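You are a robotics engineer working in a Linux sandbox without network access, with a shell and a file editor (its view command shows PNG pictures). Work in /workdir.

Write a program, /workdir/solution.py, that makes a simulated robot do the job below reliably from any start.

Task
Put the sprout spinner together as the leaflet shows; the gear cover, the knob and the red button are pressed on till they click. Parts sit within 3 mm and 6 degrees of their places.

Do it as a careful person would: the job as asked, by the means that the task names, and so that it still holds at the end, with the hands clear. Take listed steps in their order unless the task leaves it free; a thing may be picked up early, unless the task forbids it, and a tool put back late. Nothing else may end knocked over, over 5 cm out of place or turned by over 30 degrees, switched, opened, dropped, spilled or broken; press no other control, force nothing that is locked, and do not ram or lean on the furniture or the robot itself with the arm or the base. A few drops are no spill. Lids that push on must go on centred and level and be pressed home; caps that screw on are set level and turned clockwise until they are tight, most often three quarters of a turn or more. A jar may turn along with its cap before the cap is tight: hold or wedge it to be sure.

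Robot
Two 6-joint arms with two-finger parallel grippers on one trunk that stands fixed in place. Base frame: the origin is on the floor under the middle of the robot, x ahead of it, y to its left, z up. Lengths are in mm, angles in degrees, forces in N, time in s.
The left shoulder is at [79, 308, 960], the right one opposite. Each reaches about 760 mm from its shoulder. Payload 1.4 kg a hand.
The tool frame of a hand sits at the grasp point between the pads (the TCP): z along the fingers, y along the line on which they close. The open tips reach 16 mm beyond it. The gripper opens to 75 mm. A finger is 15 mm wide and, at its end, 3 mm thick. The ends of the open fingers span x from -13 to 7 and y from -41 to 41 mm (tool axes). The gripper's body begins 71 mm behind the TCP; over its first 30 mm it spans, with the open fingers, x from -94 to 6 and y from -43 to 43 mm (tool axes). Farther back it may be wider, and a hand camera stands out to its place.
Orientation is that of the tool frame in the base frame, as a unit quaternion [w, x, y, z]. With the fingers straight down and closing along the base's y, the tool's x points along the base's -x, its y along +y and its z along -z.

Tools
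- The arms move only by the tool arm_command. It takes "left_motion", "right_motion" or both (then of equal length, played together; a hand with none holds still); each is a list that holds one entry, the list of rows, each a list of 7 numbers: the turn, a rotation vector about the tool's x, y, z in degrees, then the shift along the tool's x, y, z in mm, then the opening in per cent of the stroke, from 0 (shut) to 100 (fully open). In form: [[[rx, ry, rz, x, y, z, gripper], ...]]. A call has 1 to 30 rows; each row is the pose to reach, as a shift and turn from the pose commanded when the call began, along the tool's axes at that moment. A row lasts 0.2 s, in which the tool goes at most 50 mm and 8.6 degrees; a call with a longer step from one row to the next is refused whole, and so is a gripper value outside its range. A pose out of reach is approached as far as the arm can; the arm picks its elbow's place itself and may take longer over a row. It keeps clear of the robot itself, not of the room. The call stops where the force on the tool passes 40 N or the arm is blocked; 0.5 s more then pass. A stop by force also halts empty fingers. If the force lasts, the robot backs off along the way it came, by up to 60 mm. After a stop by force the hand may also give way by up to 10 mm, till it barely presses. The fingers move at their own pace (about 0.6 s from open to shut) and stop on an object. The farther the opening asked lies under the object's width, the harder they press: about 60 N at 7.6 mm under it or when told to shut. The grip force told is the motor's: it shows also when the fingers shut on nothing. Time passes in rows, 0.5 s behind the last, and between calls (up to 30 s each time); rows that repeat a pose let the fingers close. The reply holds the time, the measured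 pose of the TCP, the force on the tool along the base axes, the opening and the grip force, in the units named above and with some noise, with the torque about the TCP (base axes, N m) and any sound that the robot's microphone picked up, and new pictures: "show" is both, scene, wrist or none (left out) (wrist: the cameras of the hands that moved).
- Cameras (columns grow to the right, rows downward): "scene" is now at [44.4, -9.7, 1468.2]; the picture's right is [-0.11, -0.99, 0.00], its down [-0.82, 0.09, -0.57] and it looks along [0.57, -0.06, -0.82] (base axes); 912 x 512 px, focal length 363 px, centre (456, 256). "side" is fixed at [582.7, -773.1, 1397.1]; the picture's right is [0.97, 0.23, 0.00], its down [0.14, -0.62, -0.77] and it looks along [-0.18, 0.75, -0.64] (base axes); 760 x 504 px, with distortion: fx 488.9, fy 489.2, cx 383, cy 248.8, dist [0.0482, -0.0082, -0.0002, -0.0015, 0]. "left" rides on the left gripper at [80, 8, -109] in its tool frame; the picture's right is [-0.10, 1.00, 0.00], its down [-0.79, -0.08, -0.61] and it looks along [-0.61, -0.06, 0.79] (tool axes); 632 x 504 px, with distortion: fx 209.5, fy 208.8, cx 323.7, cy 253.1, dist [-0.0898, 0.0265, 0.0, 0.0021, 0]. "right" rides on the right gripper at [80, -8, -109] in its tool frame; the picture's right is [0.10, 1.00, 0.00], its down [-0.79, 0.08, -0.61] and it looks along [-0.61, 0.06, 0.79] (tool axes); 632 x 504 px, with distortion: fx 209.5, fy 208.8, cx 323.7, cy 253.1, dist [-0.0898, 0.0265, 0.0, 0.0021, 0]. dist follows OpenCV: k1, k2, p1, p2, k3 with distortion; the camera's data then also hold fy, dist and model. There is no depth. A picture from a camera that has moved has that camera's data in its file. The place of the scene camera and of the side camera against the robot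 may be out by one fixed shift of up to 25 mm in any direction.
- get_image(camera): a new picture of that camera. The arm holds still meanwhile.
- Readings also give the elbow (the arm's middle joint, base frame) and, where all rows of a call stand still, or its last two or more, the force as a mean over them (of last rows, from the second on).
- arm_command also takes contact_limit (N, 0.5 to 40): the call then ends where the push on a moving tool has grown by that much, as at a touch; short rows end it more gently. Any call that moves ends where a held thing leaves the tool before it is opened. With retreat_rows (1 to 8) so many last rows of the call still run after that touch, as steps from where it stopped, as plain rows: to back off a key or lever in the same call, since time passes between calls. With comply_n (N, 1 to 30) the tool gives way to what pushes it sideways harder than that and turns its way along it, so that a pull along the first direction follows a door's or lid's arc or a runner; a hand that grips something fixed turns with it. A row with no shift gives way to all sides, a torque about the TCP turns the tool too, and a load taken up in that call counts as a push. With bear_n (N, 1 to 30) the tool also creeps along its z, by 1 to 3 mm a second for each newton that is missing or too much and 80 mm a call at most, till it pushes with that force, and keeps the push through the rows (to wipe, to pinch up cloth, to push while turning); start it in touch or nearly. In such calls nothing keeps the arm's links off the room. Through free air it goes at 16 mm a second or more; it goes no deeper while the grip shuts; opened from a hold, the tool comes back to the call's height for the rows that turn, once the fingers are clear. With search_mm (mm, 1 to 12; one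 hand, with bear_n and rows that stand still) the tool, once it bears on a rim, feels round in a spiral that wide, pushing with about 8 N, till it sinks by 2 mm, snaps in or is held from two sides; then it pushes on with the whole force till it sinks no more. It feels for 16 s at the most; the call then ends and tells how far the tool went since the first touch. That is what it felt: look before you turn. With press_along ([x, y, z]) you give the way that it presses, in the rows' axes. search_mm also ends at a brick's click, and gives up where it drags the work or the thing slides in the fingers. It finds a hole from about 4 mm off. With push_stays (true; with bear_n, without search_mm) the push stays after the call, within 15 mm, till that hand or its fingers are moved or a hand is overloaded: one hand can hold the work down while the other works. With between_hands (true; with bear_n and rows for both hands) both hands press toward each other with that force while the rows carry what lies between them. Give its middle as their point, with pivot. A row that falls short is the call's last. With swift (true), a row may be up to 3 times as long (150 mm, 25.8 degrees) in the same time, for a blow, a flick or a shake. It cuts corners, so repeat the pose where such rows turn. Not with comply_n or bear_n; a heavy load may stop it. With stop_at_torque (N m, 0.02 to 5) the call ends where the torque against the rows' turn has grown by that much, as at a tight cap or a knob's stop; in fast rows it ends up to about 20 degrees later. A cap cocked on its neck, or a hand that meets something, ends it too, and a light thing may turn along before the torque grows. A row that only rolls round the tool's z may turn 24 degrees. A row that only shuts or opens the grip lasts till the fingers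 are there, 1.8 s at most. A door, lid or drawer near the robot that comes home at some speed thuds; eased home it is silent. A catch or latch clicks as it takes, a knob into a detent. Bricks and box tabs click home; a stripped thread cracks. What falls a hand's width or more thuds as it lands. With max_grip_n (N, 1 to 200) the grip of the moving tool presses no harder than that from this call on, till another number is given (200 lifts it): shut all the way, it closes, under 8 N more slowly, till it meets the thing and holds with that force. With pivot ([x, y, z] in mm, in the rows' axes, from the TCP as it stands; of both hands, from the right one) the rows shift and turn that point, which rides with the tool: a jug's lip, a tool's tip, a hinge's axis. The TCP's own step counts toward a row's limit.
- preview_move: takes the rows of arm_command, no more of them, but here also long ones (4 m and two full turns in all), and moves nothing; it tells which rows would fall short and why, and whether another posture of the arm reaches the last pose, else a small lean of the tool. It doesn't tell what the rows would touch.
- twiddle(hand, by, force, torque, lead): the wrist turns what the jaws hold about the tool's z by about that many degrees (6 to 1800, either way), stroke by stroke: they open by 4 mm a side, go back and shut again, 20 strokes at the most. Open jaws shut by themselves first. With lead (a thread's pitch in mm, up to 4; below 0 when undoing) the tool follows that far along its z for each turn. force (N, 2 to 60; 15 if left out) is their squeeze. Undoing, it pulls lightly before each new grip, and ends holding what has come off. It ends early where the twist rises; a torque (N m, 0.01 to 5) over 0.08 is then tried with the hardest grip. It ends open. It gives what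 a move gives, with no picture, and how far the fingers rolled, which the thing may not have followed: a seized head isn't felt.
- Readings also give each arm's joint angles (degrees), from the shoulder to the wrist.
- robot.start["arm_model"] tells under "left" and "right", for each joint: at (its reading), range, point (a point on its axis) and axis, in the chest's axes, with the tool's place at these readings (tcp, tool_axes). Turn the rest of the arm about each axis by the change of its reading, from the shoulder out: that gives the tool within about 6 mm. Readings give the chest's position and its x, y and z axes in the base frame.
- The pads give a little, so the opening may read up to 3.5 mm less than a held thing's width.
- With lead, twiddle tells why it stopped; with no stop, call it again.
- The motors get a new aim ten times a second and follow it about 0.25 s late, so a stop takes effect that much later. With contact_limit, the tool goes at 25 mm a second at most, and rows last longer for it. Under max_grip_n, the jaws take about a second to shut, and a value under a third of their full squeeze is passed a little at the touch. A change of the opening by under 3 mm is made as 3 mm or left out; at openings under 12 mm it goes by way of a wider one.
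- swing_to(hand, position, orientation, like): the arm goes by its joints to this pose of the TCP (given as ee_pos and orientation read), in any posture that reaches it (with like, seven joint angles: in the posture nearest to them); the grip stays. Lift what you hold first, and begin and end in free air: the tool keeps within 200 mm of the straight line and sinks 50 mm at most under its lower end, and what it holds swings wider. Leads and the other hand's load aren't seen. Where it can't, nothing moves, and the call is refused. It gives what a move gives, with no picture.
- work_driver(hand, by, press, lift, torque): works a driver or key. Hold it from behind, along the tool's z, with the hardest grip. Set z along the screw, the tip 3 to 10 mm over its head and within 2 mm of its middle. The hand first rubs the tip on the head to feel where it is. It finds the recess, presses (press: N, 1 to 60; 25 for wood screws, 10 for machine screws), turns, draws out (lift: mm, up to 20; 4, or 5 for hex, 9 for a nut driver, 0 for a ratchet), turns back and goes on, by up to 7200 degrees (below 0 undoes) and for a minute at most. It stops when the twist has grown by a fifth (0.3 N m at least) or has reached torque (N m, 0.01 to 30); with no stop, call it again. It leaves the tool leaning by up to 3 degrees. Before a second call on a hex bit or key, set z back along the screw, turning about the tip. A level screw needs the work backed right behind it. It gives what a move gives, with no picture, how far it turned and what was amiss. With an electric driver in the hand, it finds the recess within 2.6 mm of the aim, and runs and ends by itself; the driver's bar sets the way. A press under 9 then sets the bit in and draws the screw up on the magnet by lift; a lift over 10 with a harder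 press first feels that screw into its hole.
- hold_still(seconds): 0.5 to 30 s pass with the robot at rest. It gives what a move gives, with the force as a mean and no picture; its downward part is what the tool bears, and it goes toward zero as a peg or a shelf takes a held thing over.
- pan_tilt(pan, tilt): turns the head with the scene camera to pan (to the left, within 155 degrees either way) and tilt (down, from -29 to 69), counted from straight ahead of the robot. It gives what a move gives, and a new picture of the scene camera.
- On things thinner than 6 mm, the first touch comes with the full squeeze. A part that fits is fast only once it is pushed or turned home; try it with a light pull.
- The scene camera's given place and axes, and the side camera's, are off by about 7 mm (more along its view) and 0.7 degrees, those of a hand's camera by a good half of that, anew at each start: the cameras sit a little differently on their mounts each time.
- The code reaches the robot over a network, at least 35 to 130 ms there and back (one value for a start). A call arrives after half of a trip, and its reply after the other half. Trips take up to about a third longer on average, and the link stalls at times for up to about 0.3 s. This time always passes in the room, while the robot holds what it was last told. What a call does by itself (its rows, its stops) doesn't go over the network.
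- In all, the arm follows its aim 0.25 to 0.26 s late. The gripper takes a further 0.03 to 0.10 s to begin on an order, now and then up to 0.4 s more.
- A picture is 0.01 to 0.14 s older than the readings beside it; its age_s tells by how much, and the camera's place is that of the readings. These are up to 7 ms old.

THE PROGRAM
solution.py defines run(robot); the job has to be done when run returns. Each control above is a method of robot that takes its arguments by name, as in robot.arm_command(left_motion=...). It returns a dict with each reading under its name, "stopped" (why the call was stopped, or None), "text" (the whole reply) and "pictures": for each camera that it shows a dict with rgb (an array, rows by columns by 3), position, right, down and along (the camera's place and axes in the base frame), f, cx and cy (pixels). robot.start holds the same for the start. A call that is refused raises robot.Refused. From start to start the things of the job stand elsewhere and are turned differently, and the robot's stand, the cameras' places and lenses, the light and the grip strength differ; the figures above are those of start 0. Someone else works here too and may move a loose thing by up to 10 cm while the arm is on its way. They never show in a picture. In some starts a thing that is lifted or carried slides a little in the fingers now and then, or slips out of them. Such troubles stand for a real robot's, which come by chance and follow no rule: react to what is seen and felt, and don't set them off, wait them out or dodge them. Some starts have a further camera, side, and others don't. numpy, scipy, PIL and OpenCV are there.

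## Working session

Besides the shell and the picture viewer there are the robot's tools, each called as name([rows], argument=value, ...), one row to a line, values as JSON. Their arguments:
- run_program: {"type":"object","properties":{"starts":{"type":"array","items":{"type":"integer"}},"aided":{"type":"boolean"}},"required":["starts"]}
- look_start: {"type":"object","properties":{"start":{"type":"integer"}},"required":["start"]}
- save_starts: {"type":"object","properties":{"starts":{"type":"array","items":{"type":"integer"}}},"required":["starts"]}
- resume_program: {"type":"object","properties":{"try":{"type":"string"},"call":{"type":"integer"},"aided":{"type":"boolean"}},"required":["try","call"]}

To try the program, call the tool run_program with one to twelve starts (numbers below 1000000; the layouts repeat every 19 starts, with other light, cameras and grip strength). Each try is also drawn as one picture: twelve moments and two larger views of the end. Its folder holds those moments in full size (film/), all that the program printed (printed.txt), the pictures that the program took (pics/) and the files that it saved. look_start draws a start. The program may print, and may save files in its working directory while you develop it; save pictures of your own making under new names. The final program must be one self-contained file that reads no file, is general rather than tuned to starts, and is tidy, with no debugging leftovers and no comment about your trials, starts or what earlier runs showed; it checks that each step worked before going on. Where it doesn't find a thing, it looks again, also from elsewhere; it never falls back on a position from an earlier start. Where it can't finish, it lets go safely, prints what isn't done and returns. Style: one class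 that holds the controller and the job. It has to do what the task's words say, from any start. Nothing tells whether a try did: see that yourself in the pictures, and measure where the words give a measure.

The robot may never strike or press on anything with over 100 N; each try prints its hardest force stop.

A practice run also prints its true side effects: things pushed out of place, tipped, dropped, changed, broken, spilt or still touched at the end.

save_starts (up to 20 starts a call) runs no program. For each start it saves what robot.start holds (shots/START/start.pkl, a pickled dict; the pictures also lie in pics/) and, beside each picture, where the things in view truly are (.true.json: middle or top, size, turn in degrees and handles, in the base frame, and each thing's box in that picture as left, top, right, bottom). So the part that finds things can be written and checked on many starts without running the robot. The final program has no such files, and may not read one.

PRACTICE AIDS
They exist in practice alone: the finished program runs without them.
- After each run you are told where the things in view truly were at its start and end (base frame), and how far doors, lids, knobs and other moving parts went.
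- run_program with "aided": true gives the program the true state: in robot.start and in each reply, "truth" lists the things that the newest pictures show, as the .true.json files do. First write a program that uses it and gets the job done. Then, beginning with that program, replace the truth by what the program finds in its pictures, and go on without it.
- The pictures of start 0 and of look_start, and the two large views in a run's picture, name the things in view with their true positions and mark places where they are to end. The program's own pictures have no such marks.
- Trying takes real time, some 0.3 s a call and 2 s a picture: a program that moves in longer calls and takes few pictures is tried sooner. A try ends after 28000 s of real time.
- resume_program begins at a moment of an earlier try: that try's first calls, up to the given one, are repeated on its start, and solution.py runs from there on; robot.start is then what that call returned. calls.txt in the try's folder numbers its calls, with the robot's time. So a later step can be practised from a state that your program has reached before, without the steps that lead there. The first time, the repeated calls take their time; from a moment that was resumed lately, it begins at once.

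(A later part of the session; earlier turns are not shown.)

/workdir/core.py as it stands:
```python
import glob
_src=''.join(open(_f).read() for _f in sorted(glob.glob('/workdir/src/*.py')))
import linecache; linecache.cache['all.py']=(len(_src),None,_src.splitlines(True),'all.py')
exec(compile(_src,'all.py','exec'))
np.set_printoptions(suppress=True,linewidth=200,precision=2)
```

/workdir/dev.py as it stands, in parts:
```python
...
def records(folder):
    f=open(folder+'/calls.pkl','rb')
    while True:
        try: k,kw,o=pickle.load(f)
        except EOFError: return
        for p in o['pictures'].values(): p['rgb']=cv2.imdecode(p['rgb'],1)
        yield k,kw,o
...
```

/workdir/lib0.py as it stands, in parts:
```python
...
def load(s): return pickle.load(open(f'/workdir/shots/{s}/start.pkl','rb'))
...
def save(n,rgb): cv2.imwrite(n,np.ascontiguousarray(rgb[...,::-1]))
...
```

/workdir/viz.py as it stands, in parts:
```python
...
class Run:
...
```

```bash
cd /workdir && cat src/i_job.py
```

```text
    # ------------------------------------------------------------ finding the parts

    def get_ready(self):
        """Calibrates cameras and arms on the board, and notes where everything lies."""
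        self.add("board", None, shift(520, 0, 750), doubt(90, 50, 0.01, 7))
        for side in SIDES:
            self.park(side, show="wrist")
            self.calibrate_mount(side)
            self.grip(side, 45, show="wrist")
            self.calibrate_mount(side)
            self.arms[side].opening = 75
        for pan, tilt in ((0, 56), (0, 66), (20, 50), (-20, 50)):
            self.command(self.robot.pan_tilt, pan=pan, tilt=tilt)
            self.add("scene camera", None, make_view(self.reply["pictures"]["scene"]).told, doubt(16, 16, 0.8, 0.8))
            scene = self.shoot("scene")
            if self.find_board(scene):
                break
        else:
            raise Mishap("the board is not in sight")
        places = {}
        for name in sorted(self.parts, key=lambda name: -self.parts[name].spot[0]):
            place = self.spot(scene, name)
            if place is not None:
                places[name] = place
                self.add(name, "board", shift(*place - self.parts[name].centre), doubt(6, 6, 5, 5))
                self.known.add(name)
        for side, sign in SIDES.items():
            views, board = [], self.at("board")
            for x, y, z, yaw, pitch in ((-170, 330, 200, -5, 10), (-120, 260, 140, 20, 14), (-110, 110, 150, -30, 12)):
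                self.travel(side, aimed(apply(board, (x, sign * y, z)), sign * yaw, pitch), show="wrist")
                views.append(self.shoot(side))
                self.find_board(views[-1])
            for name, place in places.items():
                if (place[1] > 0) == (sign > 0) and self.parts[name].radius > 30:
                    self.identify(views, name, place)
            self.park(side)
        return True

    def side_for(self, point):
        """The nearest empty hand."""
        return list(self.arms)[(self.arm_distances(point) + [1e3 * bool(arm.held) for arm in self.arms.values()]).argmin()]

    def clear_other(self, side):
        self.park(next(other for other in SIDES if other != side))

    def view_from(self, side, *where, but=()):
        self.clear_other(side)
        self.arms[side].opening = 75
        self.travel(side, self.viewpoint(side, *where), show="wrist")
        return self.look(side, but)

    def view_twice(self, name, point, but):
        """Views of a part at a point in the board's frame, from two sides."""
        where = apply(self.at("board"), point)
        side = self.side_for(where)
        return [self.view_from(side, where, self.parts[name].radius, swing * SIDES[side], 42, 135, but=but) for swing in (30, -30)]

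    def examine(self, name, point):
        return self.identify(self.view_twice(name, point, (name,)), name, point)

    def read_square(self, name):
        """Looks closely from two sides at how a part's square is turned."""
        (height, slant), side, views = SQUARES[name], self.side_for(self.at(name)[:3, 3]), []
        for swing in (-22, 22):
            views.append(self.view_from(side, apply(self.at(name), height * UP), 12, swing * SIDES[side], slant, but=(name,)))
            self.track(views[-1], name)
        self.turn_by(views, name, self.parts[name].square)

    def overview(self, camera):
        if camera == "scene":
            for side in SIDES:
                self.park(side)
            return self.shoot(camera)
        self.clear_other(camera)
        sign = SIDES[camera]
        self.travel(camera, aimed(apply(self.at("board"), (-60, 230 * sign, 230)), -25 * sign, 0), show="wrist")
        return self.look(camera)

    def find(self, name):
        """Finds a loose part where it was last seen, or else anywhere on the table or on another part."""
        part, tried = self.parts[name], []
        if name in self.known:
            if self.examine(name, apply(self.at(name, "board"), part.centre)):
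                return
            self.known.discard(name)
        for camera in ("scene", "scene", *SIDES, "scene", *SIDES):
            view = self.overview(camera)
            place = self.spot(view, name, tried)
            if place is not None:
                tried.append(place)
                sight = place + np.outer(np.arange(210, 20, -3), unit(self.at(view.frame, "board")[:3, 3] - place))
                higher = sight[self.distances(apply(self.at("board"), sight)) < min(part.centre[2], 10)][:1]
                if any(self.examine(name, point) for point in [*higher[:part.tint != "white"], place]):
                    return
        raise Mishap(f"the {name} is not to be seen")

    def find_stack(self):
        """Finds the bowl again with all that it holds, by the topmost wide part and by the lugs."""
        stack = ["bowl", *self.placed]
        top = [name for name in stack if self.parts[name].radius > 55][-1]
        was, tried = self.at("bowl", "board"), []
        for camera in (None, "scene", *SIDES):
            place = apply(self.at(top, "board"), self.parts[top].centre)
            if camera:
                view = self.overview(camera)
                self.known -= set(stack)
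                place = self.spot(view, top, tried, self.at(top, "board")[2, 3])
                self.known |= set(stack)
                if place is None:
                    continue
                tried.append(place)
            self.add("bowl", "board", pose(was, (*place[:2], was[2, 3])), doubt(6, 0.3, 0.2, 3))
            views = self.view_twice(top, place, stack)
            if all([self.track(view, top) for view in views]):
                self.turn_by(views, "bowl", self.parts["bowl"].key)
                self.loosen("bowl", doubt(1, 0, 0, 2))
                self.stack_lost = not all([self.see_stack(view) for view in views])
                if not self.stack_lost:
                    return
        self.add("bowl", "board", was, doubt(2, 0.3, 0.2, 2))
        raise Mishap("the bowl is not to be seen")

    # ------------------------------------------------------------ handling a part

    def see_load(self, side, view):
        """Tracks the held part, which may have slid down between the pads, or turned, unless it is small and round."""
        arm, tool = self.arms[side], self.at(side)
        name, pad = arm.held, apply(tool, PAD)
        axes = carry(self.at(name)[:3, 3] - pad) @ twice(tool)
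        swing = 8 if self.parts[name].symmetry or self.parts[name].radius > 20 else 1
        slip = axes @ np.diag([3, 0.6, 3, 2 * DEG, swing * DEG, 2 * DEG]) ** 2 @ axes.T
        if arm.width < arm.gripped / 2 - 1:
            return None
        fit = self.match(view, name)
        if not fit or not fit.good or fit.quality < 0.6 * arm.quality:
            camera, down = self.at(view.frame), tool[:3, 1] * tool[2, 1] - UP
            fits = [self.match(view, name, twice(camera).T @ slip @ twice(camera),
                               inv(camera) @ pose(rot(tool[:3, 1] * turn * DEG), pad + slide * down) @ shift(*-pad) @ self.at(name))
                    for turn in (range(-45, 46, 15) if swing > 1 else [0]) for slide in (0, 7, 14, 21)]
            best = max((fit for fit in fits if fit and fit.good), key=lambda fit: fit.quality, default=None)
            if best and best.surprise > 16 and best.quality > 1.3 * (fit.quality if fit else 0) + 0.06:
                self.add(name, side, self.at(view.frame, side) @ best.T, twice(tool).T @ slip @ twice(tool))
        fit = self.track(view, name, slip)
        arm.quality = fit.quality if fit else arm.quality
        return fit

    def check_load(self, side, view):
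        if not self.see_load(side, view):
            raise Mishap(f"the {self.arms[side].held} is not in the hand as it should be")

    def take(self, name, plan):
        side, hold, arm = plan.side, plan.hold, self.arms[plan.side]
        arm.tried.setdefault(name, []).append(self.at(name) @ hold["tool"])
        self.clear_other(side)
        arm.opening = hold["opening"]
        self.travel(side, raised(self.at(name) @ hold["tool"], 26), show="wrist")
        if not self.track(self.look(side, but=(name,)), name, doubt(4, 0.3, 1, 4)):
            raise Mishap(f"the {name} is no longer where it was")
        self.settle(side, raised(self.at(name) @ hold["tool"], 15), PAD, 0.8)
        if not self.track(self.shoot(side), name):
            raise Mishap(f"the {name} is no longer where it was")
        goal = self.at(name) @ hold["tool"]
        if self.miss(side, raised(goal, 15), PAD) > 1.5:
            self.settle(side, raised(goal, 15), PAD, 0.8)
        if self.descend(side, self.at(side)[2, 3] - goal[2, 3], 3) > 3:
            self.lift(side, 25, 4)
            raise Mishap(f"the fingers met something on their way to the {name}")
        self.attach(name, side)
        self.grip(side, 0, show="wrist")
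        arm.held, arm.hold, arm.gripped = name, hold, arm.width
        if not -4.5 < arm.width - hold["width"] < 3:
            self.let_go(side)
            raise Mishap(f"the fingers did not close on the {name}")
        self.loosen(name, np.diag([0.5, 2, 0.3, 1.5 * DEG, 1 * DEG, 2 * DEG]) ** 2)
        axes = twice(hold["tool"])
        self.assume(side, name, hold["tool"], axes @ np.diag([1e3, 0.4, 1e3, 3 * DEG, 1e3, 1e3]) ** 2 @ axes.T)
        fit = self.track(self.shoot(side), name)
        arm.quality = fit.quality if fit else 0.0
        self.lift(side, 18, 5, show="wrist")
        self.loosen(name, doubt(0.15, 0.15, 0.7, 0.7))
        self.check_load(side, self.shoot(side))

    def tool_for(self, side, T, height):
        """The tool pose at which the held part is this high over T, provided that its grip lets it get down to T."""
        arm = self.arms[side]
        tool = T @ self.at(side, arm.held)
        if slack(arm, self.joints(side, tool)) < -1.4 or self.room(side, tool[None], arm.width, load=False)[0] < -3:
            raise Mishap(f"the {arm.held} cannot get to its place in this grip")
        return raised(tool, height)

    def let_go(self, side, spare=9):
        """Eases off, opens the fingers a little and takes them up and away."""
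        arm = self.arms[side]
        self.ease(side)
        name, arm.held = arm.held, None
        self.attach(name, "board")
        self.grip(side, np.clip(arm.width + spare, 14, 75))
        self.lift(side, 28, 6)

    def set_down(self, side, goal):
        """Puts the held part on the board."""
        name = self.arms[side].held
        self.travel(side, self.tool_for(side, goal, 30), show="wrist")
        seen = self.see_load(side, self.look(side))
        if seen:
            self.settle(side, self.tool_for(side, goal, 12), PAD, 2.0)
        self.descend(side, self.at(name)[2, 3] - goal[2, 3] + (0.5 if seen else 10), 2.5, 7)
        self.let_go(side, 10 if goal[2, 2] > 0.99 else 16)
        self.loosen(name, doubt(1.5, 1.5, 3, 3))
        self.rest(name)

    def move(self, name, plan):
        if plan is None:
            raise Mishap(f"no way to take the {name}")
        self.take(name, plan)
        self.set_down(plan.side, plan.goal)

    def put_back(self, side, anyhow=False):
        """Leaves the held part on the board, or else right under the hand, and notes where it may have fallen."""
        arm = self.arms[side]
        name, hold = arm.held, np.array([arm.hold])
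        hold["tool"] = self.at(side, name)
        if arm.width > arm.gripped / 2 - 1:
            plan = None if anyhow else self.plan_lying(side, name, hold)
            if plan:
                return self.set_down(side, plan.goal)
            self.regain(side)
            self.descend(side, self.at(name, "board")[2, 3] + 30, 4, 8)
        self.let_go(side, 16)
        T = self.at(name)
        fall = next(d for d in range(0, 900, 3) if self.distances(apply(raised(T, -d), self.parts[name].cloud), (name,)).min() < 1)
        self.add(name, "board", inv(self.at("board")) @ raised(T, -fall), doubt(5, 5, 5, 5))

    def recover(self):
        """Frees the hands after a mishap, and makes sure of the bowl's place."""
        for attempt in range(6):
            try:
                if self.stack_lost:
                    self.stack_lost = False
                    self.find_stack()
                for side, arm in self.arms.items():
                    if arm.held in self.clicked:
                        self.let_go(side)
                    elif arm.held:
                        self.put_back(side, anyhow=attempt > 2)
                return
            except Mishap as mishap:
                print(mishap)

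    def persist(self, tries, step, *arguments):
        """Repeats a step till it gives True."""
        for _ in range(tries):
            try:
                if step(*arguments):
                    return True
            except Mishap as mishap:
                print(mishap)
                self.recover()
        return False

    # ------------------------------------------------------------ fitting a part

    def see_stack(self, view):
        """Tracks what is already put together, as far as it shows; False where it isn't in its place."""
        fits = [self.track(view, name) for name in ["lid"] * ("lid" in self.placed) + ["bowl"]]
        if not any(fit and fit.quality > 0.2 for fit in fits):
            return False
        for name in self.placed:
            if name != "lid" and HIDDEN_BY.get(name) not in self.placed:
                self.track(view, name, doubt(0.4, 0.4, 4, 10) if name == "crank" else None)
        return True

    def see_both(self, side):
        view = self.look(side, but=("bowl",))
        self.stack_lost = not self.see_stack(view)
        if self.stack_lost:
            raise Mishap("the bowl is no longer where it was")
        self.check_load(side, view)

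    def height(self, name):
        """How high a part is over its seat."""
        return (self.at(name, SEATS[name].on) - SEATS[name].T)[2, 3]

    def sits(self, name, height=3.0):
        T = inv(SEATS[name].T) @ self.at(name, SEATS[name].on)
        lean = angle(T[:3, 2], UP) - 60 / self.parts[name].radius - SEATS[name].droop
        return T[2, 3] < height and norm(T[:3, 3]) < height + 3 and lean < height

    def press_home(self, side, name):
        """Presses ever harder on a part till it clicks."""
        for force in (9, 15, 21, 24.5):
            if name not in self.clicked:
                self.press(side, force)
        return name in self.clicked

    def note_seated(self, name):
        place = SEATS[name]
        sag = shift(7) @ pose(rot([0, place.droop * DEG, 0])) @ shift(-7)
        self.add(name, place.on, place.T @ pose(rz(heading(self.at(name, place.on)[:, 0]))) @ sag,
                 doubt(0.3, 0.3, 0.3 + place.droop / 4, 2))

    def work_in(self, side, attempt):
        """Lowers the lined-up part, then twists, shoves and presses till it is home; False where it stays out."""
        name = self.arms[side].held
        place = SEATS[name]

        def twist():
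            degrees = place.twist * (1 + min(attempt, 1))
            self.swivel(side, self.at(name)[:3, 3], degrees * np.sin(np.linspace(0, 2 * np.pi, 12 + int(0.75 * degrees))))

        def stir():
            self.stir(side, (self.at(place.on) @ place.T - self.at(name))[:3, 3], 2.5 + attempt / 2)

        def is_down(height):
            self.sink(side)
            self.loosen("bowl", doubt(0.5, 0.01, 0.01, 0.4))
            self.loosen(name, doubt(0.2, 0.2, 1, 1))
            self.see_both(side)
            return self.sits(name, height)

        self.glide(side, -(self.height(name) - max(place.entry - 4, 0)) * UP, 1.5)
        down = is_down(1.5)
        for step in [twist] * bool(place.twist) + [lambda: self.press(side, 6), stir] + [twist] * bool(place.twist):
            if not down:
                step()
                down = name in self.clicked or is_down(place.down)
        return self.press_home(side, name) if down and place.click else down

    def point_crank(self, side):
        """Turns the crank, by its hub or its knob, till it points at the button's post as in the leaflet."""
        held, axis = self.arms[side].held, self.at("large gear")[:3, 3]
        self.ease(side)
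        if held == "crank":
            off = wrap(180 - heading(self.at("crank", "lid")[:, 0]))
            ends = [0, off + np.copysign(SHAFT_PLAY, off), off - np.copysign(SHAFT_PLAY, off), off]
            self.swivel(side, axis, np.concatenate([np.linspace(a, b, 6 + int(abs(b - a) / 2)) for a, b in zip(ends, ends[1:])]))
            return
        for attempt in range(4):
            off = wrap(180 - heading((self.at("knob", "lid") - SEATS["large gear"].T)[:3, 3]))
            if abs(off) < 2.5 or attempt == 3:
                break
            self.swivel(side, axis, np.linspace(0, off, 6 + int(abs(off) / 2)))
        crank = self.nodes["crank"]
        crank.value = pose(rz(180 - off - heading(self.at("crank", "lid")[:, 0]))) @ crank.value

    def insert(self, side, planned):
        """Lines the held part up over its seat, works it in and leaves it there."""
        arm = self.arms[side]
        name, place = arm.held, SEATS[arm.held]

        def above(height):
            seat = max((T for T, _ in self.seats(name)), key=lambda T: T[:3, 0] @ planned[:3, 0])
            return self.tool_for(side, seat, height)

        self.travel(side, above(place.entry + 22), show="wrist")
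        for attempt in range(3):
            self.see_both(side)
            for _ in range(3):
                point = self.at(name, side)[:3, 3]
                self.settle(side, above(place.entry + 4), point, 0.35)
                self.see_both(side)
                if self.miss(side, above(0), point) < 0.6:
                    break
            if self.work_in(side, attempt):
                break
            self.lift(side, place.entry + 10 - self.height(name), 3)
            self.regain(side)
        else:
            raise Mishap(f"the {name} does not go onto its seat")
        if name in ("crank", "knob"):
            self.point_crank(side)
        self.let_go(side)
        self.note_seated(name)

    def check_seated(self, side, name):
        point = apply(self.at(name), self.parts[name].centre)
        view = self.view_from(side, point, max(self.parts[name].radius, 35), 0, 45, but=("bowl",))
        self.see_stack(view)
        return self.track(view, name, doubt(2, 4, 4, 4)) and self.sits(name)

    # ------------------------------------------------------------ the steps

    def bring_bowl(self, shifted):
        """Works toward a place for the bowl where both arms reach it from above; True once it stands there."""
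        self.find("bowl")
        now, awkward = self.arm_distances(self.at("bowl")[:3, 3]).max(), self.cover_cost(self.at("bowl")) > 6
        light = [name for name in sorted(self.known) if self.parts[name].radius < 60 and shifted.count(name) < 2]
        spots, margin = self.free_spots("bowl", 58, without=light)
        apart = {name: norm(apply(self.at(name), self.parts[name].hull)[:, :2] - spots[:, None, :2]).min(1) for name in light}
        reach, edge = self.arm_distances(spots).max(0), apply(inv(self.at("board")), spots)[:, 0] < 65 - BOARD[0]
        best = (np.maximum(reach - 490, 0) ** 2 / 400 + 1.5 * edge + 1e3 * (margin < 8)
                + sum(2 * (distance < 100) for distance in apart.values())).argmin()
        if now < max(532, reach[best] + 15) and not awkward or margin[best] < 8:
            return True
        bowls = np.array([pose(rz(spin), spots[best]) for spin in range(0, 360, 15)])
        goals = list(zip(bowls, 2 * self.cover_cost(bowls)))
        in_the_way = [name for name in light if apart[name][best] < 100]
        plan = None if in_the_way else self.plan("bowl", goals)
        if plan:
            in_the_way = [name for name in light if apart[name][best] < 150 and self.boxed_in(name, plan.goal)]
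        for name in in_the_way:
            shifted.append(name)
            self.find(name)
            self.move(name, self.plan_detour(name, [], avoid=spots[best]))
        if not in_the_way:
            self.move("bowl", plan or self.plan_detour("bowl", goals))
        return False

    def fit(self, name):
        """Puts a part on its seat, or first down on the board where the grip has to change; True once it sits."""
        if name not in self.clicked:
            self.find(name)
        if name in self.clicked or not SEATS[name].click and self.sits(name):
            self.note_seated(name)
            return True
        if name in TURNED_AS and norm(self.at(name, "bowl")[:2, 3]) > 110:
            self.read_square(TURNED_AS[name])
        if name in SQUARES:
            self.read_square(name)
        goals = self.seats(name)
        plan = self.plan(name, goals)
        if plan is None or plan.cost > 9:
            detour = self.plan_detour(name, goals)
            if plan is None or detour and detour.cost + 4 < plan.cost:
                self.move(name, detour)
                return False
        self.take(name, plan)
        self.insert(plan.side, plan.goal)
        if not SEATS[name].click and not self.check_seated(plan.side, name):
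            raise Mishap(f"the {name} does not seem to sit right")
        return True

    def withdraw(self):
        for side, arm in self.arms.items():
            if arm.held:
                self.let_go(side)
            self.park(side)
        return True

    def run(self):
        if self.persist(3, self.get_ready):
            self.persist(12, self.bring_bowl, [])
            if "bowl" in self.known:
                self.assemble()
        self.persist(3, self.withdraw)
        for name in list(SEATS)[len(self.placed):]:
            print(f"not done: the {name} is not on its seat")

    def assemble(self):
        for name in list(SEATS)[len(self.placed):]:
            if not self.persist(12, self.fit, name):
                return
            self.placed.append(name)


def run(robot):
    Assembler(robot).run()
```

```bash
cd /workdir && sed -n '104,137p' runs/022_start69/calls.txt | cut -c1-200; ls runs/022_start69/pics | awk -F_ '$1>=105 && $1<=136' | tr '\n' ' '; cat tr.py
```

```text
104 295.5 s arm_command
105 297.9 s arm_command
106 300.5 s arm_command
107 305.8 s arm_command
108 309.7 s arm_command
109 313.2 s arm_command
110 321.4 s arm_command
111 327.3 s arm_command
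112 334.5 s arm_command
113 335.5 s swing_to
114 339.8 s arm_command
115 343.4 s arm_command
116 344.3 s swing_to
117 344.3 s get_image
118 352.4 s arm_command
119 355.9 s arm_command
120 363.1 s arm_command
121 366.1 s arm_command
122 369.7 s arm_command
123 378.1 s arm_command
124 381.6 s arm_command
125 389.0 s arm_command
126 391.6 s arm_command
127 394.0 s arm_command
128 394.1 s get_image
129 396.6 s arm_command
130 398.2 s arm_command
131 400.3 s arm_command
132 401.7 s arm_command
133 403.1 s arm_command
134 404.6 s arm_command
135 410.0 s arm_command
136 415.6 s arm_command
137 420.8 s arm_command
106_left.json 106_left.png 112_left.json 112_left.png 113_left.json 113_left.png 114_left.json 114_left.png 116_left.json 116_left.png 124_left.json 124_left.png 127_left.json 127_left.png 131_left.json 131_left.png 135_left.json 135_left.png "tr.py RUN START name [from to]: changes of a thing's true pose"
from dev import *
a=sys.argv; name=NAMES[a[3].replace('_',' ')]; last=None; lo,hi=(int(a[4]),int(a[5])) if len(a)>4 else (0,1e9)
f=open(f'runs/{a[1]}_start{a[2]}/calls.pkl','rb'); k=-1
while True:
    try: c,kw,o=pickle.load(f); k+=1
    except EOFError: break
    for t in o.get('truth') or []:
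        if t['name']==name and lo<=k<=hi:
            now=np.r_[t['centre'],t['yaw'],t.get('tilt',0)]
            if last is None or abs(now-last).max()>(float(a[6]) if len(a)>6 else 1.5): print(k,now); last=now
```

```bash
cd /workdir && for n in bowl lid plate large_gear small_gear; do echo $n; python tr.py 022 69 $n 100 140; done; python - <<'E'
import pickle,numpy as np
f=open('runs/022_start69/calls.pkl','rb'); k=-1
while True:
    try: c,kw,o=pickle.load(f); k+=1
    except EOFError: break
    if 106<=k<=116: print(k,c,list(kw)[:3],o.get('right_ee_pos'),o.get('right_wrist_force'),o.get('right_joint angles'),o.get('stopped'),o.get('heard'), o.get('left_ee_pos'))
E
cat pv.py | head -30
```

```text
bowl
100 [444. -48. 799. -15.   0.]
112 [ 516. -256.  827.  -76.   13.]
114 [ 515. -240.  810.  -75.   11.]
115 [ 502. -255.  813.  -90.   14.]
116 [ 504. -256.  811.  -90.   12.]
120 [ 478. -295.  811. -123.   11.]
122 [ 475. -300.  812. -123.   13.]
123 [ 477. -297.  811. -124.   11.]
131 [ 475. -295.  813. -124.   14.]
132 [ 473. -294.  815. -125.   16.]
133 [ 468. -293.  819. -125.   21.]
134 [ 465. -292.  820. -125.   24.]
135 [ 402. -257.  826. -117.   81.]
lid
100 [ 579. -315.  763.  -90.    0.]
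112 [ 579. -317.  764.  -88.    0.]
120 [ 568. -337.  763.  -76.    0.]
122 [ 566. -337.  763.  -76.    0.]
130 [ 568. -339.  764.  -78.    0.]
131 [ 566. -340.  767.  -78.    1.]
132 [ 565. -340.  769.  -78.    1.]
133 [ 563. -339.  774.  -78.    2.]
134 [ 561. -339.  777.  -78.    2.]
135 [446. -52. 860. -16.   1.]
136 [ 421. -296. 1110.  -68.   51.]
plate
100 [445. -49. 821.  74.   0.]
112 [ 514. -262.  847.   12.   13.]
114 [ 512. -235.  831.   13.   11.]
115 [ 498. -251.  833.   -2.   14.]
116 [ 500. -252.  831.   -2.   12.]
120 [ 472. -293.  831.  -36.   11.]
122 [ 469. -299.  832.  -37.   13.]
123 [ 472. -295.  831.  -37.   11.]
131 [ 469. -292.  833.  -37.   14.]
132 [ 466. -291.  835.  -38.   16.]
133 [ 460. -289.  838.  -39.   21.]
134 [ 456. -287.  839.  -39.   24.]
135 [ 203. -183.    9.  169.  180.]
large_gear
100 [ 439. -280.  771.  -90.    0.]
115 [ 426. -280.  771.  -91.    0.]
120 [ 402. -271.  771. -116.    0.]
133 [ 400. -270.  771. -115.    0.]
135 [ -85. -323.   15.  -67.    0.]
small_gear
100 [ 391. -205.  766.   78.    0.]
135 [ 395. -188.  764.   61.   55.]
106 arm_command ['left_motion', 'show'] [408.2, -372.9, 1120.9] [0.7, 0.4, 0.4] [-13.8, -22.6, 0.0, 111.3, 28.5, 85.1, -2.6] None None [441.2, -76.6, 864.4]
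107 arm_command ['left_motion'] [408.1, -372.8, 1120.9] [0.0, -0.8, 0.2] [-13.8, -22.6, 0.0, 111.3, 28.5, 85.1, -2.6] None None [403.7, 367.5, 1134.8]
108 arm_command ['right_motion', 'show'] [581.4, -306.6, 838.7] [-0.9, 0.0, 0.1] [-0.1, 51.0, 0.0, 63.6, 44.9, 99.1, 28.9] None None [403.6, 367.6, 1134.7]
109 arm_command ['right_motion', 'show'] [564.2, -312.1, 827.7] [1.6, 0.4, -0.8] [-3.1, 49.8, 0.0, 68.1, 44.1, 77.3, -29.2] None None [403.6, 367.6, 1134.6]
110 arm_command ['right_motion', 'show'] [485.3, 21.0, 868.2] [0.0, -0.6, 0.5] [34.2, 42.4, 0.0, 75.4, 30.5, 76.4, -17.5] None None [403.5, 367.7, 1134.5]
111 arm_command ['right_motion', 'show'] [532.2, -70.5, 835.5] [-0.4, 0.4, 0.3] [29.9, 48.0, 0.0, 71.8, 36.9, 112.9, 43.2] None None [403.5, 367.7, 1134.4]
112 arm_command ['right_motion', 'show'] [536.0, -348.2, 842.3] [1.6, -1.0, 9.5] [-7.3, 44.4, 0.0, 73.8, 51.2, 99.7, 68.6] None None [403.4, 367.8, 1134.3]
113 swing_to ['hand', 'position', 'orientation'] [537.2, -350.0, 843.7] [-6.7, 1.6, -0.6] [-7.3, 44.4, 0.0, 73.4, 51.3, 100.0, 68.7] None None [403.4, 367.7, 1134.3]
114 arm_command ['right_motion', 'show'] [575.4, -306.6, 835.1] [0.9, -0.3, 0.5] [0.0, 51.5, 0.0, 63.2, 46.6, 99.9, 29.8] None None [403.2, 367.6, 1133.8]
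115 arm_command ['right_motion', 'show'] [594.4, -325.2, 849.6] [4.4, -2.0, 0.8] [-3.9, 48.9, 0.0, 66.2, 39.6, 78.5, -30.1] None None [403.1, 367.6, 1133.8]
116 swing_to ['hand', 'position', 'orientation'] [596.4, -327.7, 850.0] [1.9, 0.1, -0.6] [-4.1, 49.1, 0.0, 65.7, 39.6, 78.8, -30.1] None None [403.2, 367.5, 1133.8]
"pv.py RUN START name n1 n2 ... : views with overlay around a part (belief just after the call)"
from viz import *
def after(r,n):
    c=[x for x in r.S if x['n']>n]; return c[0] if c else r.S[-1]
def pics(folder,name,ns,size=320,m=1.6,raw=False,names=None):
    r=Run(folder); ims=[]
    for n in ns:
        for sn in [x for x in r.S if x['tag']=='view' and x['n']==n]:
            v=r.view(n,sn['camera']); A=r.A
            for k in ['board']+([name] if name in A.known else []): A.track(v,k)
            T=A.at(name,v.frame); p=A.parts[name]; c=apply(T,p.centre); u=project(v,c); R=int(np.clip(m*p.radius*v.focal[0]/c[2],14,250))
            items=[] if raw else [(edges_of(A,v,k),(255,0,255) if k==name else (0,255,255)) for k in [name]+[k for k in (names or []) if k in A.known]]
            im=cv2.resize(overlay(v,items,size/(2*R),(int(u[0])-R,int(u[1])-R,int(u[0])+R,int(u[1])+R)),(size,size))
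            ims.append(text(im[::-1,::-1] if v.hand else im,'%d %s'%(n,v.side)))
    return ims
if __name__=='__main__':
    a=sys.argv; o=dict(x.split('=') for x in a[4:] if '=' in x)
    ims=pics(f'runs/{a[1]}_start{a[2]}',a[3].replace('_',' '),[int(x) for x in a[4:] if '=' not in x],int(o.get('size',320)),float(o.get('m',1.6)),'raw' in o,o.get('with','').replace('_',' ').split(','))
    save('v/a.png',grid(ims,min(len(ims),int(o.get('c',4)))))
```

```bash
cd /workdir && cat src/h_planning.py | sed -n '1,75p'; grep -n "def viewpoint" -A28 src/g_seeing.py; grep -n "def hand_cloud" -A22 src/b_parts.py; grep -n "def paced" -A14 src/d_arm.py; grep -n "def efforts" -A10 src/d_arm.py; cat viz.py | head -40
```

```text
    # ------------------------------------------------------------ planning

    def distances(self, X, without=(), near=None):
        """How far points in the room are from the table, the leaflet behind it and all known things."""
        Y = apply(inv(self.at("board")), X)
        beyond = np.maximum(abs(Y[..., :2]) - BOARD[:2], 0)
        room = np.where(beyond.any(-1), np.hypot(norm(beyond), np.maximum(Y[..., 2], 0)), Y[..., 2])
        room = np.minimum.reduce([room, Y[..., 2] + BOARD[2], 240 + np.maximum(Y[..., 2], 0) / 4 - Y[..., 0], 590 - abs(Y[..., 1])])
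        bodies = [(self.parts[name].field, self.at(name)) for name in self.known if name not in without]
        for field, T in bodies + [(self.ring_field, self.at("board"))]:
            middle = apply(T, (field.low + field.high) / 2)
            if near is None or norm((middle - near)[:2]) > 20:
                close = (abs(X - middle) < abs(T[:3, :3]) @ (field.high - field.low) / 2).all(-1)
                room[close] = np.minimum(room[close], value_at(field, apply(inv(T), X[close])))
        return room

    def clearance(self, cloud, poses, without):
        """For each tool pose, the least room beyond what the points of a cloud need."""
        least = [np.zeros(0)]
        for first in range(0, len(poses), 100):
            T = poses[first:first + 100]
            X = cloud[:, :3] @ T[:, :3, :3].transpose(0, 2, 1) + T[:, None, :3, 3]
            least.append((self.distances(X, without) - cloud[:, 3]).min(1))
        return np.concatenate(least)

    def room(self, side, poses, opening, load=True):
        """The clearance of the hand, and of what it holds, at each tool pose."""
        cloud, held = hand_cloud(opening), self.arms[side].held
        if held and load:
            points = apply(self.at(held, side), self.parts[held].cloud)
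            cloud = np.vstack([cloud, np.c_[points, np.zeros(len(points))]])
        return self.clearance(cloud, poses, (held,))

    def holds(self, name):
        """The grips on a part in which the hand stays clear of the part itself, and nothing stops the fingers early."""
        part = self.parts[name]

        def clear(hold):
            wide, narrow = clouds[hold["opening"]], clouds[max(hold["width"], 12) + 4]
            return ((value_at(part.field, apply(hold["tool"], wide[:, :3])) - wide[:, 3]).min() > 0.9
                    and value_at(part.field, apply(hold["tool"], narrow[:, :3])).min() > 0)

        if not hasattr(part, "sifted"):
            clouds = {width: hand_cloud(width) for width in {*part.holds["opening"], *np.maximum(part.holds["width"], 12) + 4}}
            part.sifted, part.holds = True, part.holds[[clear(hold) for hold in part.holds]]
        return part.holds

    def reach_cost(self, side, poses):
        """The cost of tool poses by the arm's ease and the tool's slant; inf where it can't go straight down to them."""
        left = np.minimum(*(slack(self.arms[side], self.joints(side, raised(poses, h)), 8) for h in (0, 40)))
        slant = np.arccos(np.clip(-poses[..., 2, 2], -1, 1)) / DEG
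        return np.where(left > 1, (np.maximum(14 - left, 0) / 7) ** 2 + ((slant - 15) / 20) ** 2, np.inf)

    def room_cost(self, poses, name, *openings):
        """The cost of tool poses by how narrow or blind they are; inf where the hand would touch something on its way down."""
        cloud = hand_cloud(*openings)
        low, high = (self.clearance(cloud, raised(poses, h), (name,)) for h in (0, 14))
        for h in range(26, 90, 12):
            some = (low > 0.4) & (high > 3) & (poses[:, 2, 3] + h < self.at("board")[2, 3] + 115)
            high[some] = np.minimum(high[some], self.clearance(cloud, raised(poses[some], h), (name,)))
        cost = (np.maximum(2 - low, 0) / 1.5) ** 2 + (np.maximum(9 - high, 0) / 4) ** 2
        return np.where((low > 0.4) & (high > 3), cost + 3 * (self.clearance(SIGHT, poses, (name,)) < 0), np.inf)

    def takes(self, side, name):
        """The grips that a hand can make on a part as it lies, with their costs; those like one tried there cost more."""
        holds, T = self.holds(name).copy(), self.at(name)
        tools = T @ holds["tool"]
        holds["cost"] += self.reach_cost(side, tools)
        for tool in self.arms[side].tried.get(name, ()):
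            holds["cost"] += 3 * ((tools[:, :3, :3] * tool[:3, :3]).sum((1, 2)) > 2.8) * (norm(tools[:, :3, 3] - tool[:3, 3]) < 25)
        for opening in set(holds["opening"]):
            some = np.isfinite(holds["cost"]) & (holds["opening"] == opening)
            holds["cost"][some] += self.room_cost(tools[some], name, opening, holds["width"][some].min(initial=75))
        return holds[np.isfinite(holds["cost"])]
132:    def viewpoint(self, side, point, size, swing, slant, least=0):
133-        """A free tool pose from which the camera sees a thing well, about swing degrees off the arm's own heading."""
134-        radial, options = heading(point - self.arms[side].links[0][:3, 3]), []
135-        mount, near = self.nodes[side + " camera"].value[:3, 3], max(least, 45 + 1.5 * size)
136-        for turn, steep, below, far in product(range(-60, 61, 15), (-16, -8, 0, 8, 24), range(10, 43, 8), (0, 15, 30, 50, 80, 130)):
137-            if below + (size + 5) / (near + far) / DEG < 54:
138-                sight = aimed(point, radial + swing + turn, min(slant + steep, 70)) @ shift(z=-near - far)
139-                T = sight @ pose(rot([0, (37.6 - below) * DEG, 0])) @ shift(*-mount)
140-                options.append(((turn / 20) ** 2 + (steep / 8) ** 2 + ((below - 18) / 20) ** 2 + far / 12, T))
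141-        costs, poses = map(np.array, zip(*options))
142-        poses = poses[np.argsort(costs)]
143-        poses = poses[slack(self.arms[side], self.joints(side, poses)) > 3]
144-        if not len(poses):
145-            raise Mishap("a place is out of sight")
146-        for T in poses[self.room(side, poses, 75) > 12]:
147-            line = point + np.outer(np.arange(size + 10, 150, 3), unit(apply(T, mount) - point))
148-            if self.distances(line, near=point).min() > min(size, 8):
149-                return T
150-        return poses[self.room(side, poses, 75).argmax()]
151-
152-    def turn_by(self, views, name, mark):
153-        """Tells from teeth, squares, ears or holes how a part is turned about its own axis."""
154-        shape, spins = mark
155-        sums, blur = np.zeros((len(spins), 2)), 1.6 if self.parts[name].tint == "white" else 0.8
156-        for view in views:
157-            T, others, up = self.at(name, view.frame), self.around(view, name), self.at(view.frame)[2, :3]
158-            for k, spin in enumerate(spins):
159-                edges = expected_edges(view, shape, T @ pose(rz(spin)), others, up, limit=160)
160-                if len(edges.P):
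133:def hand_cloud(*openings):
134-    """Points on the hand and wrist, each with the room that it needs, while the fingers go between these openings."""
135-    heights, fronts, thicks = np.array(FINGER[::-1], float).T
136-    points = []
137-    for z in (16, 13.5, 11, 8, 5, 1.5, -2, -6, -10, -15, -20, -26, -32, -39, -46, -53, -60):
138-        front, thick, room = np.interp(z, heights, fronts), np.interp(z, heights, thicks), np.clip((4 - z) / 16, 0, 4)
139-        faces = [opening / 2 + 0.3 for opening in openings] + [max(openings) / 2 + thick]
140-        points += [(x, side * y, z, room) for x in np.linspace(front, 7, 5) for y in faces for side in (-1, 1)]
141-    points += [(x, y, z, 7) for x in np.linspace(-94, 6, 7) for y in np.linspace(-43, 43, 6) for z in (-68, -100)]
142-    points += [(-44 + 42 * np.cos(t), 42 * np.sin(t), z, 10) for t in np.arange(10) * np.pi / 5 for z in (-130, -165, -200)]
143-    points += [(x, 0, -124, 14) for x in (10, 28, 46, 64)] + [(88, y, -120, 25) for y in (-8, 8)]
144-    return np.array(points)
145-
146-
147-def finger_edges(opening):
148-    """The fingers' outline as the hand's own camera sees it against a wall, each line with the finger on its right."""
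149-    tip, knee, root = (6.1, 2.86, 13.46), (6.3, 7.59, -13.76), (6.6, 19.2, -42)
150-    rear, front, far = (5, 0.3, 14), (-7.7, -0.05, 11.5), (-50.25, 2.44, -36.9)
151-    P, tangent = [], []
152-    for a, b, n in ((knee, tip, 16), (root, knee, 16), (front, far, 16), (rear, front, 3), (tip, rear, 2)):
153-        for side in (-1, 1):
154-            u, v = (np.add([a, b], (0, opening / 2, 0)) * (1, side, 1))[::-side]
155-            P.append(u + np.outer(np.linspace(0.12, 0.88, n), v - u))
90:def paced(arm, path, pace):
91-    """A path of joint angles in rows of at most pace mm, eased at both ends."""
92-    effort = np.r_[0, np.cumsum(efforts(arm, path, pace) + 1e-9)]
93-    rows = int(effort[-1]) + 3
94-    speed = np.minimum(np.minimum(np.arange(rows), np.arange(rows)[::-1]) / 3 + 1 / 3, 1)
95-    return np.stack([np.interp(np.cumsum(speed) / speed.sum() * effort[-1], effort, joint) for joint in np.transpose(path)], 1)
83:def efforts(arm, path, pace):
84-    """How many rows each step of a path of joint angles takes, at pace mm a row."""
85-    T = tool_poses(arm, path)
86-    turned = np.arccos(np.clip(((T[1:, :3, :3] * T[:-1, :3, :3]).sum((1, 2)) - 1) / 2, -1, 1)) / DEG
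87-    return np.maximum(norm(np.diff(T[:, :3, 3], axis=0)) / pace, turned / min(7.5, pace / 2))
88-
89-
90-def paced(arm, path, pace):
91-    """A path of joint angles in rows of at most pace mm, eased at both ends."""
92-    effort = np.r_[0, np.cumsum(efforts(arm, path, pace) + 1e-9)]
93-    rows = int(effort[-1]) + 3
from dev import *
from lib0 import save,grid,gam
def overlay(view,items,z=2,crop=None,g=.7):
    "items: (P in cam frame, colour)"
    im=gam(np.clip(view.image,0,255),g); o=np.zeros(2)
    if crop is not None:
        x0,y0,x1,y1=[int(c) for c in crop]; im=cv2.getRectSubPix(im,(x1-x0,y1-y0),((x0+x1-1)/2,(y0+y1-1)/2)); o=np.array([x0,y0])
    im=cv2.resize(im,None,fx=z,fy=z,interpolation=cv2.INTER_CUBIC)
    for X,c in items:
        X=X[X[:,2]>10]
        for u in (project(view,X)-o+.5)*z-.5:
            if 0<=u[0]<im.shape[1]-1 and 0<=u[1]<im.shape[0]-1: cv2.circle(im,(int(u[0]*16),int(u[1]*16)),10,c,-1,cv2.LINE_AA,4)
    return im
def edges_of(A,view,name,T=None):
    T=A.at(name,view.frame) if T is None else T
    shape=A.board if name=='board' else A.parts[name].shape
    e=expected_edges(view,shape,T,A.around(view,name),A.at(view.frame)[2,:3]); return apply(T,e.P)
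def show(A,view,names=None,z=1.5,crop=None):
    names=names or ['board',*A.known]
    return overlay(view,[(edges_of(A,view,n),(255,0,255) if n=='board' else (0,255,255)) for n in names],z,crop)
def near(A,view,name,n=320,T=None,m=1.25):
    T=A.at(name,view.frame) if T is None else T; p=A.parts[name]; c=apply(T,p.centre); u=project(view,c); r=int(max(m*p.radius*view.focal[0]/c[2],14))
    im=overlay(view,[(edges_of(A,view,name,T),(255,0,255))],n/(2*r),(int(u[0])-r,int(u[1])-r,int(u[0])+r,int(u[1])+r))
    return cv2.resize(im,(n,n))[::-1,::-1].copy() if view.hand else cv2.resize(im,(n,n))
def text(im,s,y=14): 
    im=np.ascontiguousarray(im); cv2.putText(im,str(s),(3,y),0,.45,(0,0,0),3); cv2.putText(im,str(s),(3,y),0,.45,(255,255,0),1); return im
_P=make_parts(); core.make_parts=lambda:_P
def masks(v):
    im=np.zeros(v.image.shape,np.uint8)
    for k,c in dict(white=(255,255,255),grey=(90,90,200),wood=(140,90,40),green=(0,200,0),yellow=(255,230,0),red=(255,0,0)).items(): im[v.tints[k]]=c
    return im
def scene_of(folder):
    R=list(records(folder)); A=Assembler(Record(start=R[0][2])); A.read(R[5][2]);  A.add("scene camera", None, make_view(A.reply["pictures"]["scene"]).told, doubt(16, 16, 0.8, 0.8))
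    A.add('board',None,shift(520,0,750),doubt(90,50,.01,7)); v=A.shoot('scene'); A.find_board(v); return A,v
def snaps(folder):
    f=open(folder+'/snaps.pkl','rb')
    while True:
        try: yield pickle.load(f)
        except EOFError: return
class Run:
```

```bash
cd /workdir && python - <<'E'
import pickle,numpy as np,cv2
from viz import *
f=open('runs/022_start69/calls.pkl','rb'); k=-1
ims=[]
while True:
    try: c,kw,o=pickle.load(f); k+=1
    except EOFError: break
    if k in (110,111,112):
        print(k,o['text'][:300].replace('\n',' | '))
        p=o['pictures']['right']; rgb=p['rgb']
        print(type(rgb))
        if not isinstance(rgb,np.ndarray): rgb=cv2.imdecode(np.frombuffer(rgb,np.uint8),1)[:,:,::-1]
        ims.append(rgb[::-1,::-1])
    if k==112: print(np.round(np.array(kw['right_motion'][0]),0))
save('v/a.png',np.hstack(ims))
E
```

```text
110 t: 321.4 | left_ee_pos: [403.5, 367.7, 1134.5] | left_orientation: [0.542, -0.085, 0.836, 0.02] | left_wrist_force: [0.3, -0.2, 0.1] | left_mean force: [0.7, -0.21, 0.73] | left_torque: [-0.01, -0.02, 0.02] | left_gripper_width: 74.9 | left_gripper_force: 0.1 | left_joint angles: [-13.8, -25.0, 0.0, 111.7, 27.7, 84
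<class 'numpy.ndarray'>Traceback (most recent call last):
  File "<stdin>", line 13, in <module>
IndexError: too many indices for array: array is 1-dimensional, but 2 were indexed
```

```bash
cd /workdir && sed -n '40,70p' viz.py; grep -n "def records" -A14 dev.py; python - <<'E'
from viz import *
r=Run('runs/022_start69')
print([(x['n'],x['tag']) for x in r.S if 108<=x['n']<=113])
R=list(records('runs/022_start69'))
ims=[R[k][2]['pictures']['right']['rgb'][::-1,::-1] for k in (110,111,112)]
save('v/a.png',np.hstack(ims))
print(np.round(np.array(R[112][1]['right_motion'][0]),0))
E
```

```text
class Run:
    "a recorded try: restore the assembler at a snapshot"
    def __init__(s,folder): s.R=list(records(folder)); s.R=[s.R[0]]*s.R[0][1].get('n0',0)+s.R; s.S=list(snaps(folder)); s.A=Assembler(Record(start=s.R[0][2])); s.s=int(folder.split('start')[1].strip('/'))%19
    def restore(s,snap):
        for k,v in copy.deepcopy(snap['state']).items(): setattr(s.A,k,v)
        return s.A
    def view(s,n,cam):
        sn=[x for x in s.S if x['tag']=='view' and x['n']==n and x['camera']==cam][-1]; A=s.restore(sn)
        A.reply={'pictures':dict(s.R[n][2]['pictures'])}; A.views=[]; keep=dict(A.nodes),A.P.copy(); v=A.shoot(cam); A.nodes,A.P=keep; v.frame=sn['frame']; v.n=n; return v
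    def idents(s,name=None):
        for sn in s.S:
            if sn['tag']=='identify' and name in(None,sn['name']):
                vs=[s.view(n,c) for n,c,f in sn['views']]; s.restore(sn); yield sn,vs
21:def records(folder):
22-    f=open(folder+'/calls.pkl','rb')
23-    while True:
24-        try: k,kw,o=pickle.load(f)
25-        except EOFError: return
26-        for p in o['pictures'].values(): p['rgb']=cv2.imdecode(p['rgb'],1)
27-        yield k,kw,o
28-class End(BaseException): pass
29-class Replay:
30-    Refused=RuntimeError
31-    def __init__(s,folder): s.it=records(folder); s.start=next(s.it)[2]; s.n=0
32-    def __getattr__(s,k):
33-        def f(**kw):
34-            r=next(s.it,None); s.n+=1
35-            if r is None or r[0]!=k: raise End('%d %s'%(s.n,k))
[(108, 'view'), (109, 'view'), (109, 'identify'), (110, 'view'), (111, 'view'), (111, 'square'), (111, 'plan'), (111, 'take'), (112, 'fit')]
[[   0.    0.    0.    0.    0.    0.   25.]
 [  -0.   -0.    0.   -2.    0.   -3.   25.]
 [  -0.   -0.    0.   -6.    0.   -9.   25.]
 [  -0.   -0.    0.  -11.    0.  -17.   25.]
 [  -0.   -0.    0.  -15.    0.  -23.   25.]
 [  -0.   -0.    0.  -17.    0.  -26.   25.]
 [   1.    1.    2.  -21.   -9.  -23.   25.]
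 [   2.    3.    5.  -28.  -28.  -17.   25.]
 [   5.    5.   11.  -38.  -58.   -9.   25.]
 [   7.    8.   17.  -47.  -88.   -3.   25.]
 [  10.   11.   23.  -54. -118.    1.   25.]
 [  12.   13.   29.  -59. -147.    3.   25.]
 [  14.   15.   35.  -63. -176.    5.   25.]
 [  16.   18.   41.  -66. -203.    4.   25.]
 [  18.   20.   48.  -67. -230.    3.   25.]
 [  20.   21.   52.  -67. -247.    1.   25.]
 [  21.   22.   54.  -67. -256.    0.   25.]
 [  21.   22.   54.  -65. -256.    5.   25.]
 [  21.   22.   54.  -59. -256.   13.   25.]
 [  21.   22.   54.  -51. -256.   26.   25.]
 [  21.   22.   54.  -43. -256.   38.   25.]
 [  21.   22.   54.  -38. -257.   47.   25.]
 [  21.   22.   54.  -35. -257.   51.   25.]
 [  21.   22.   54.  -35. -257.   51.   25.]
 [  21.   22.   54.  -35. -257.   51.   25.]]
```

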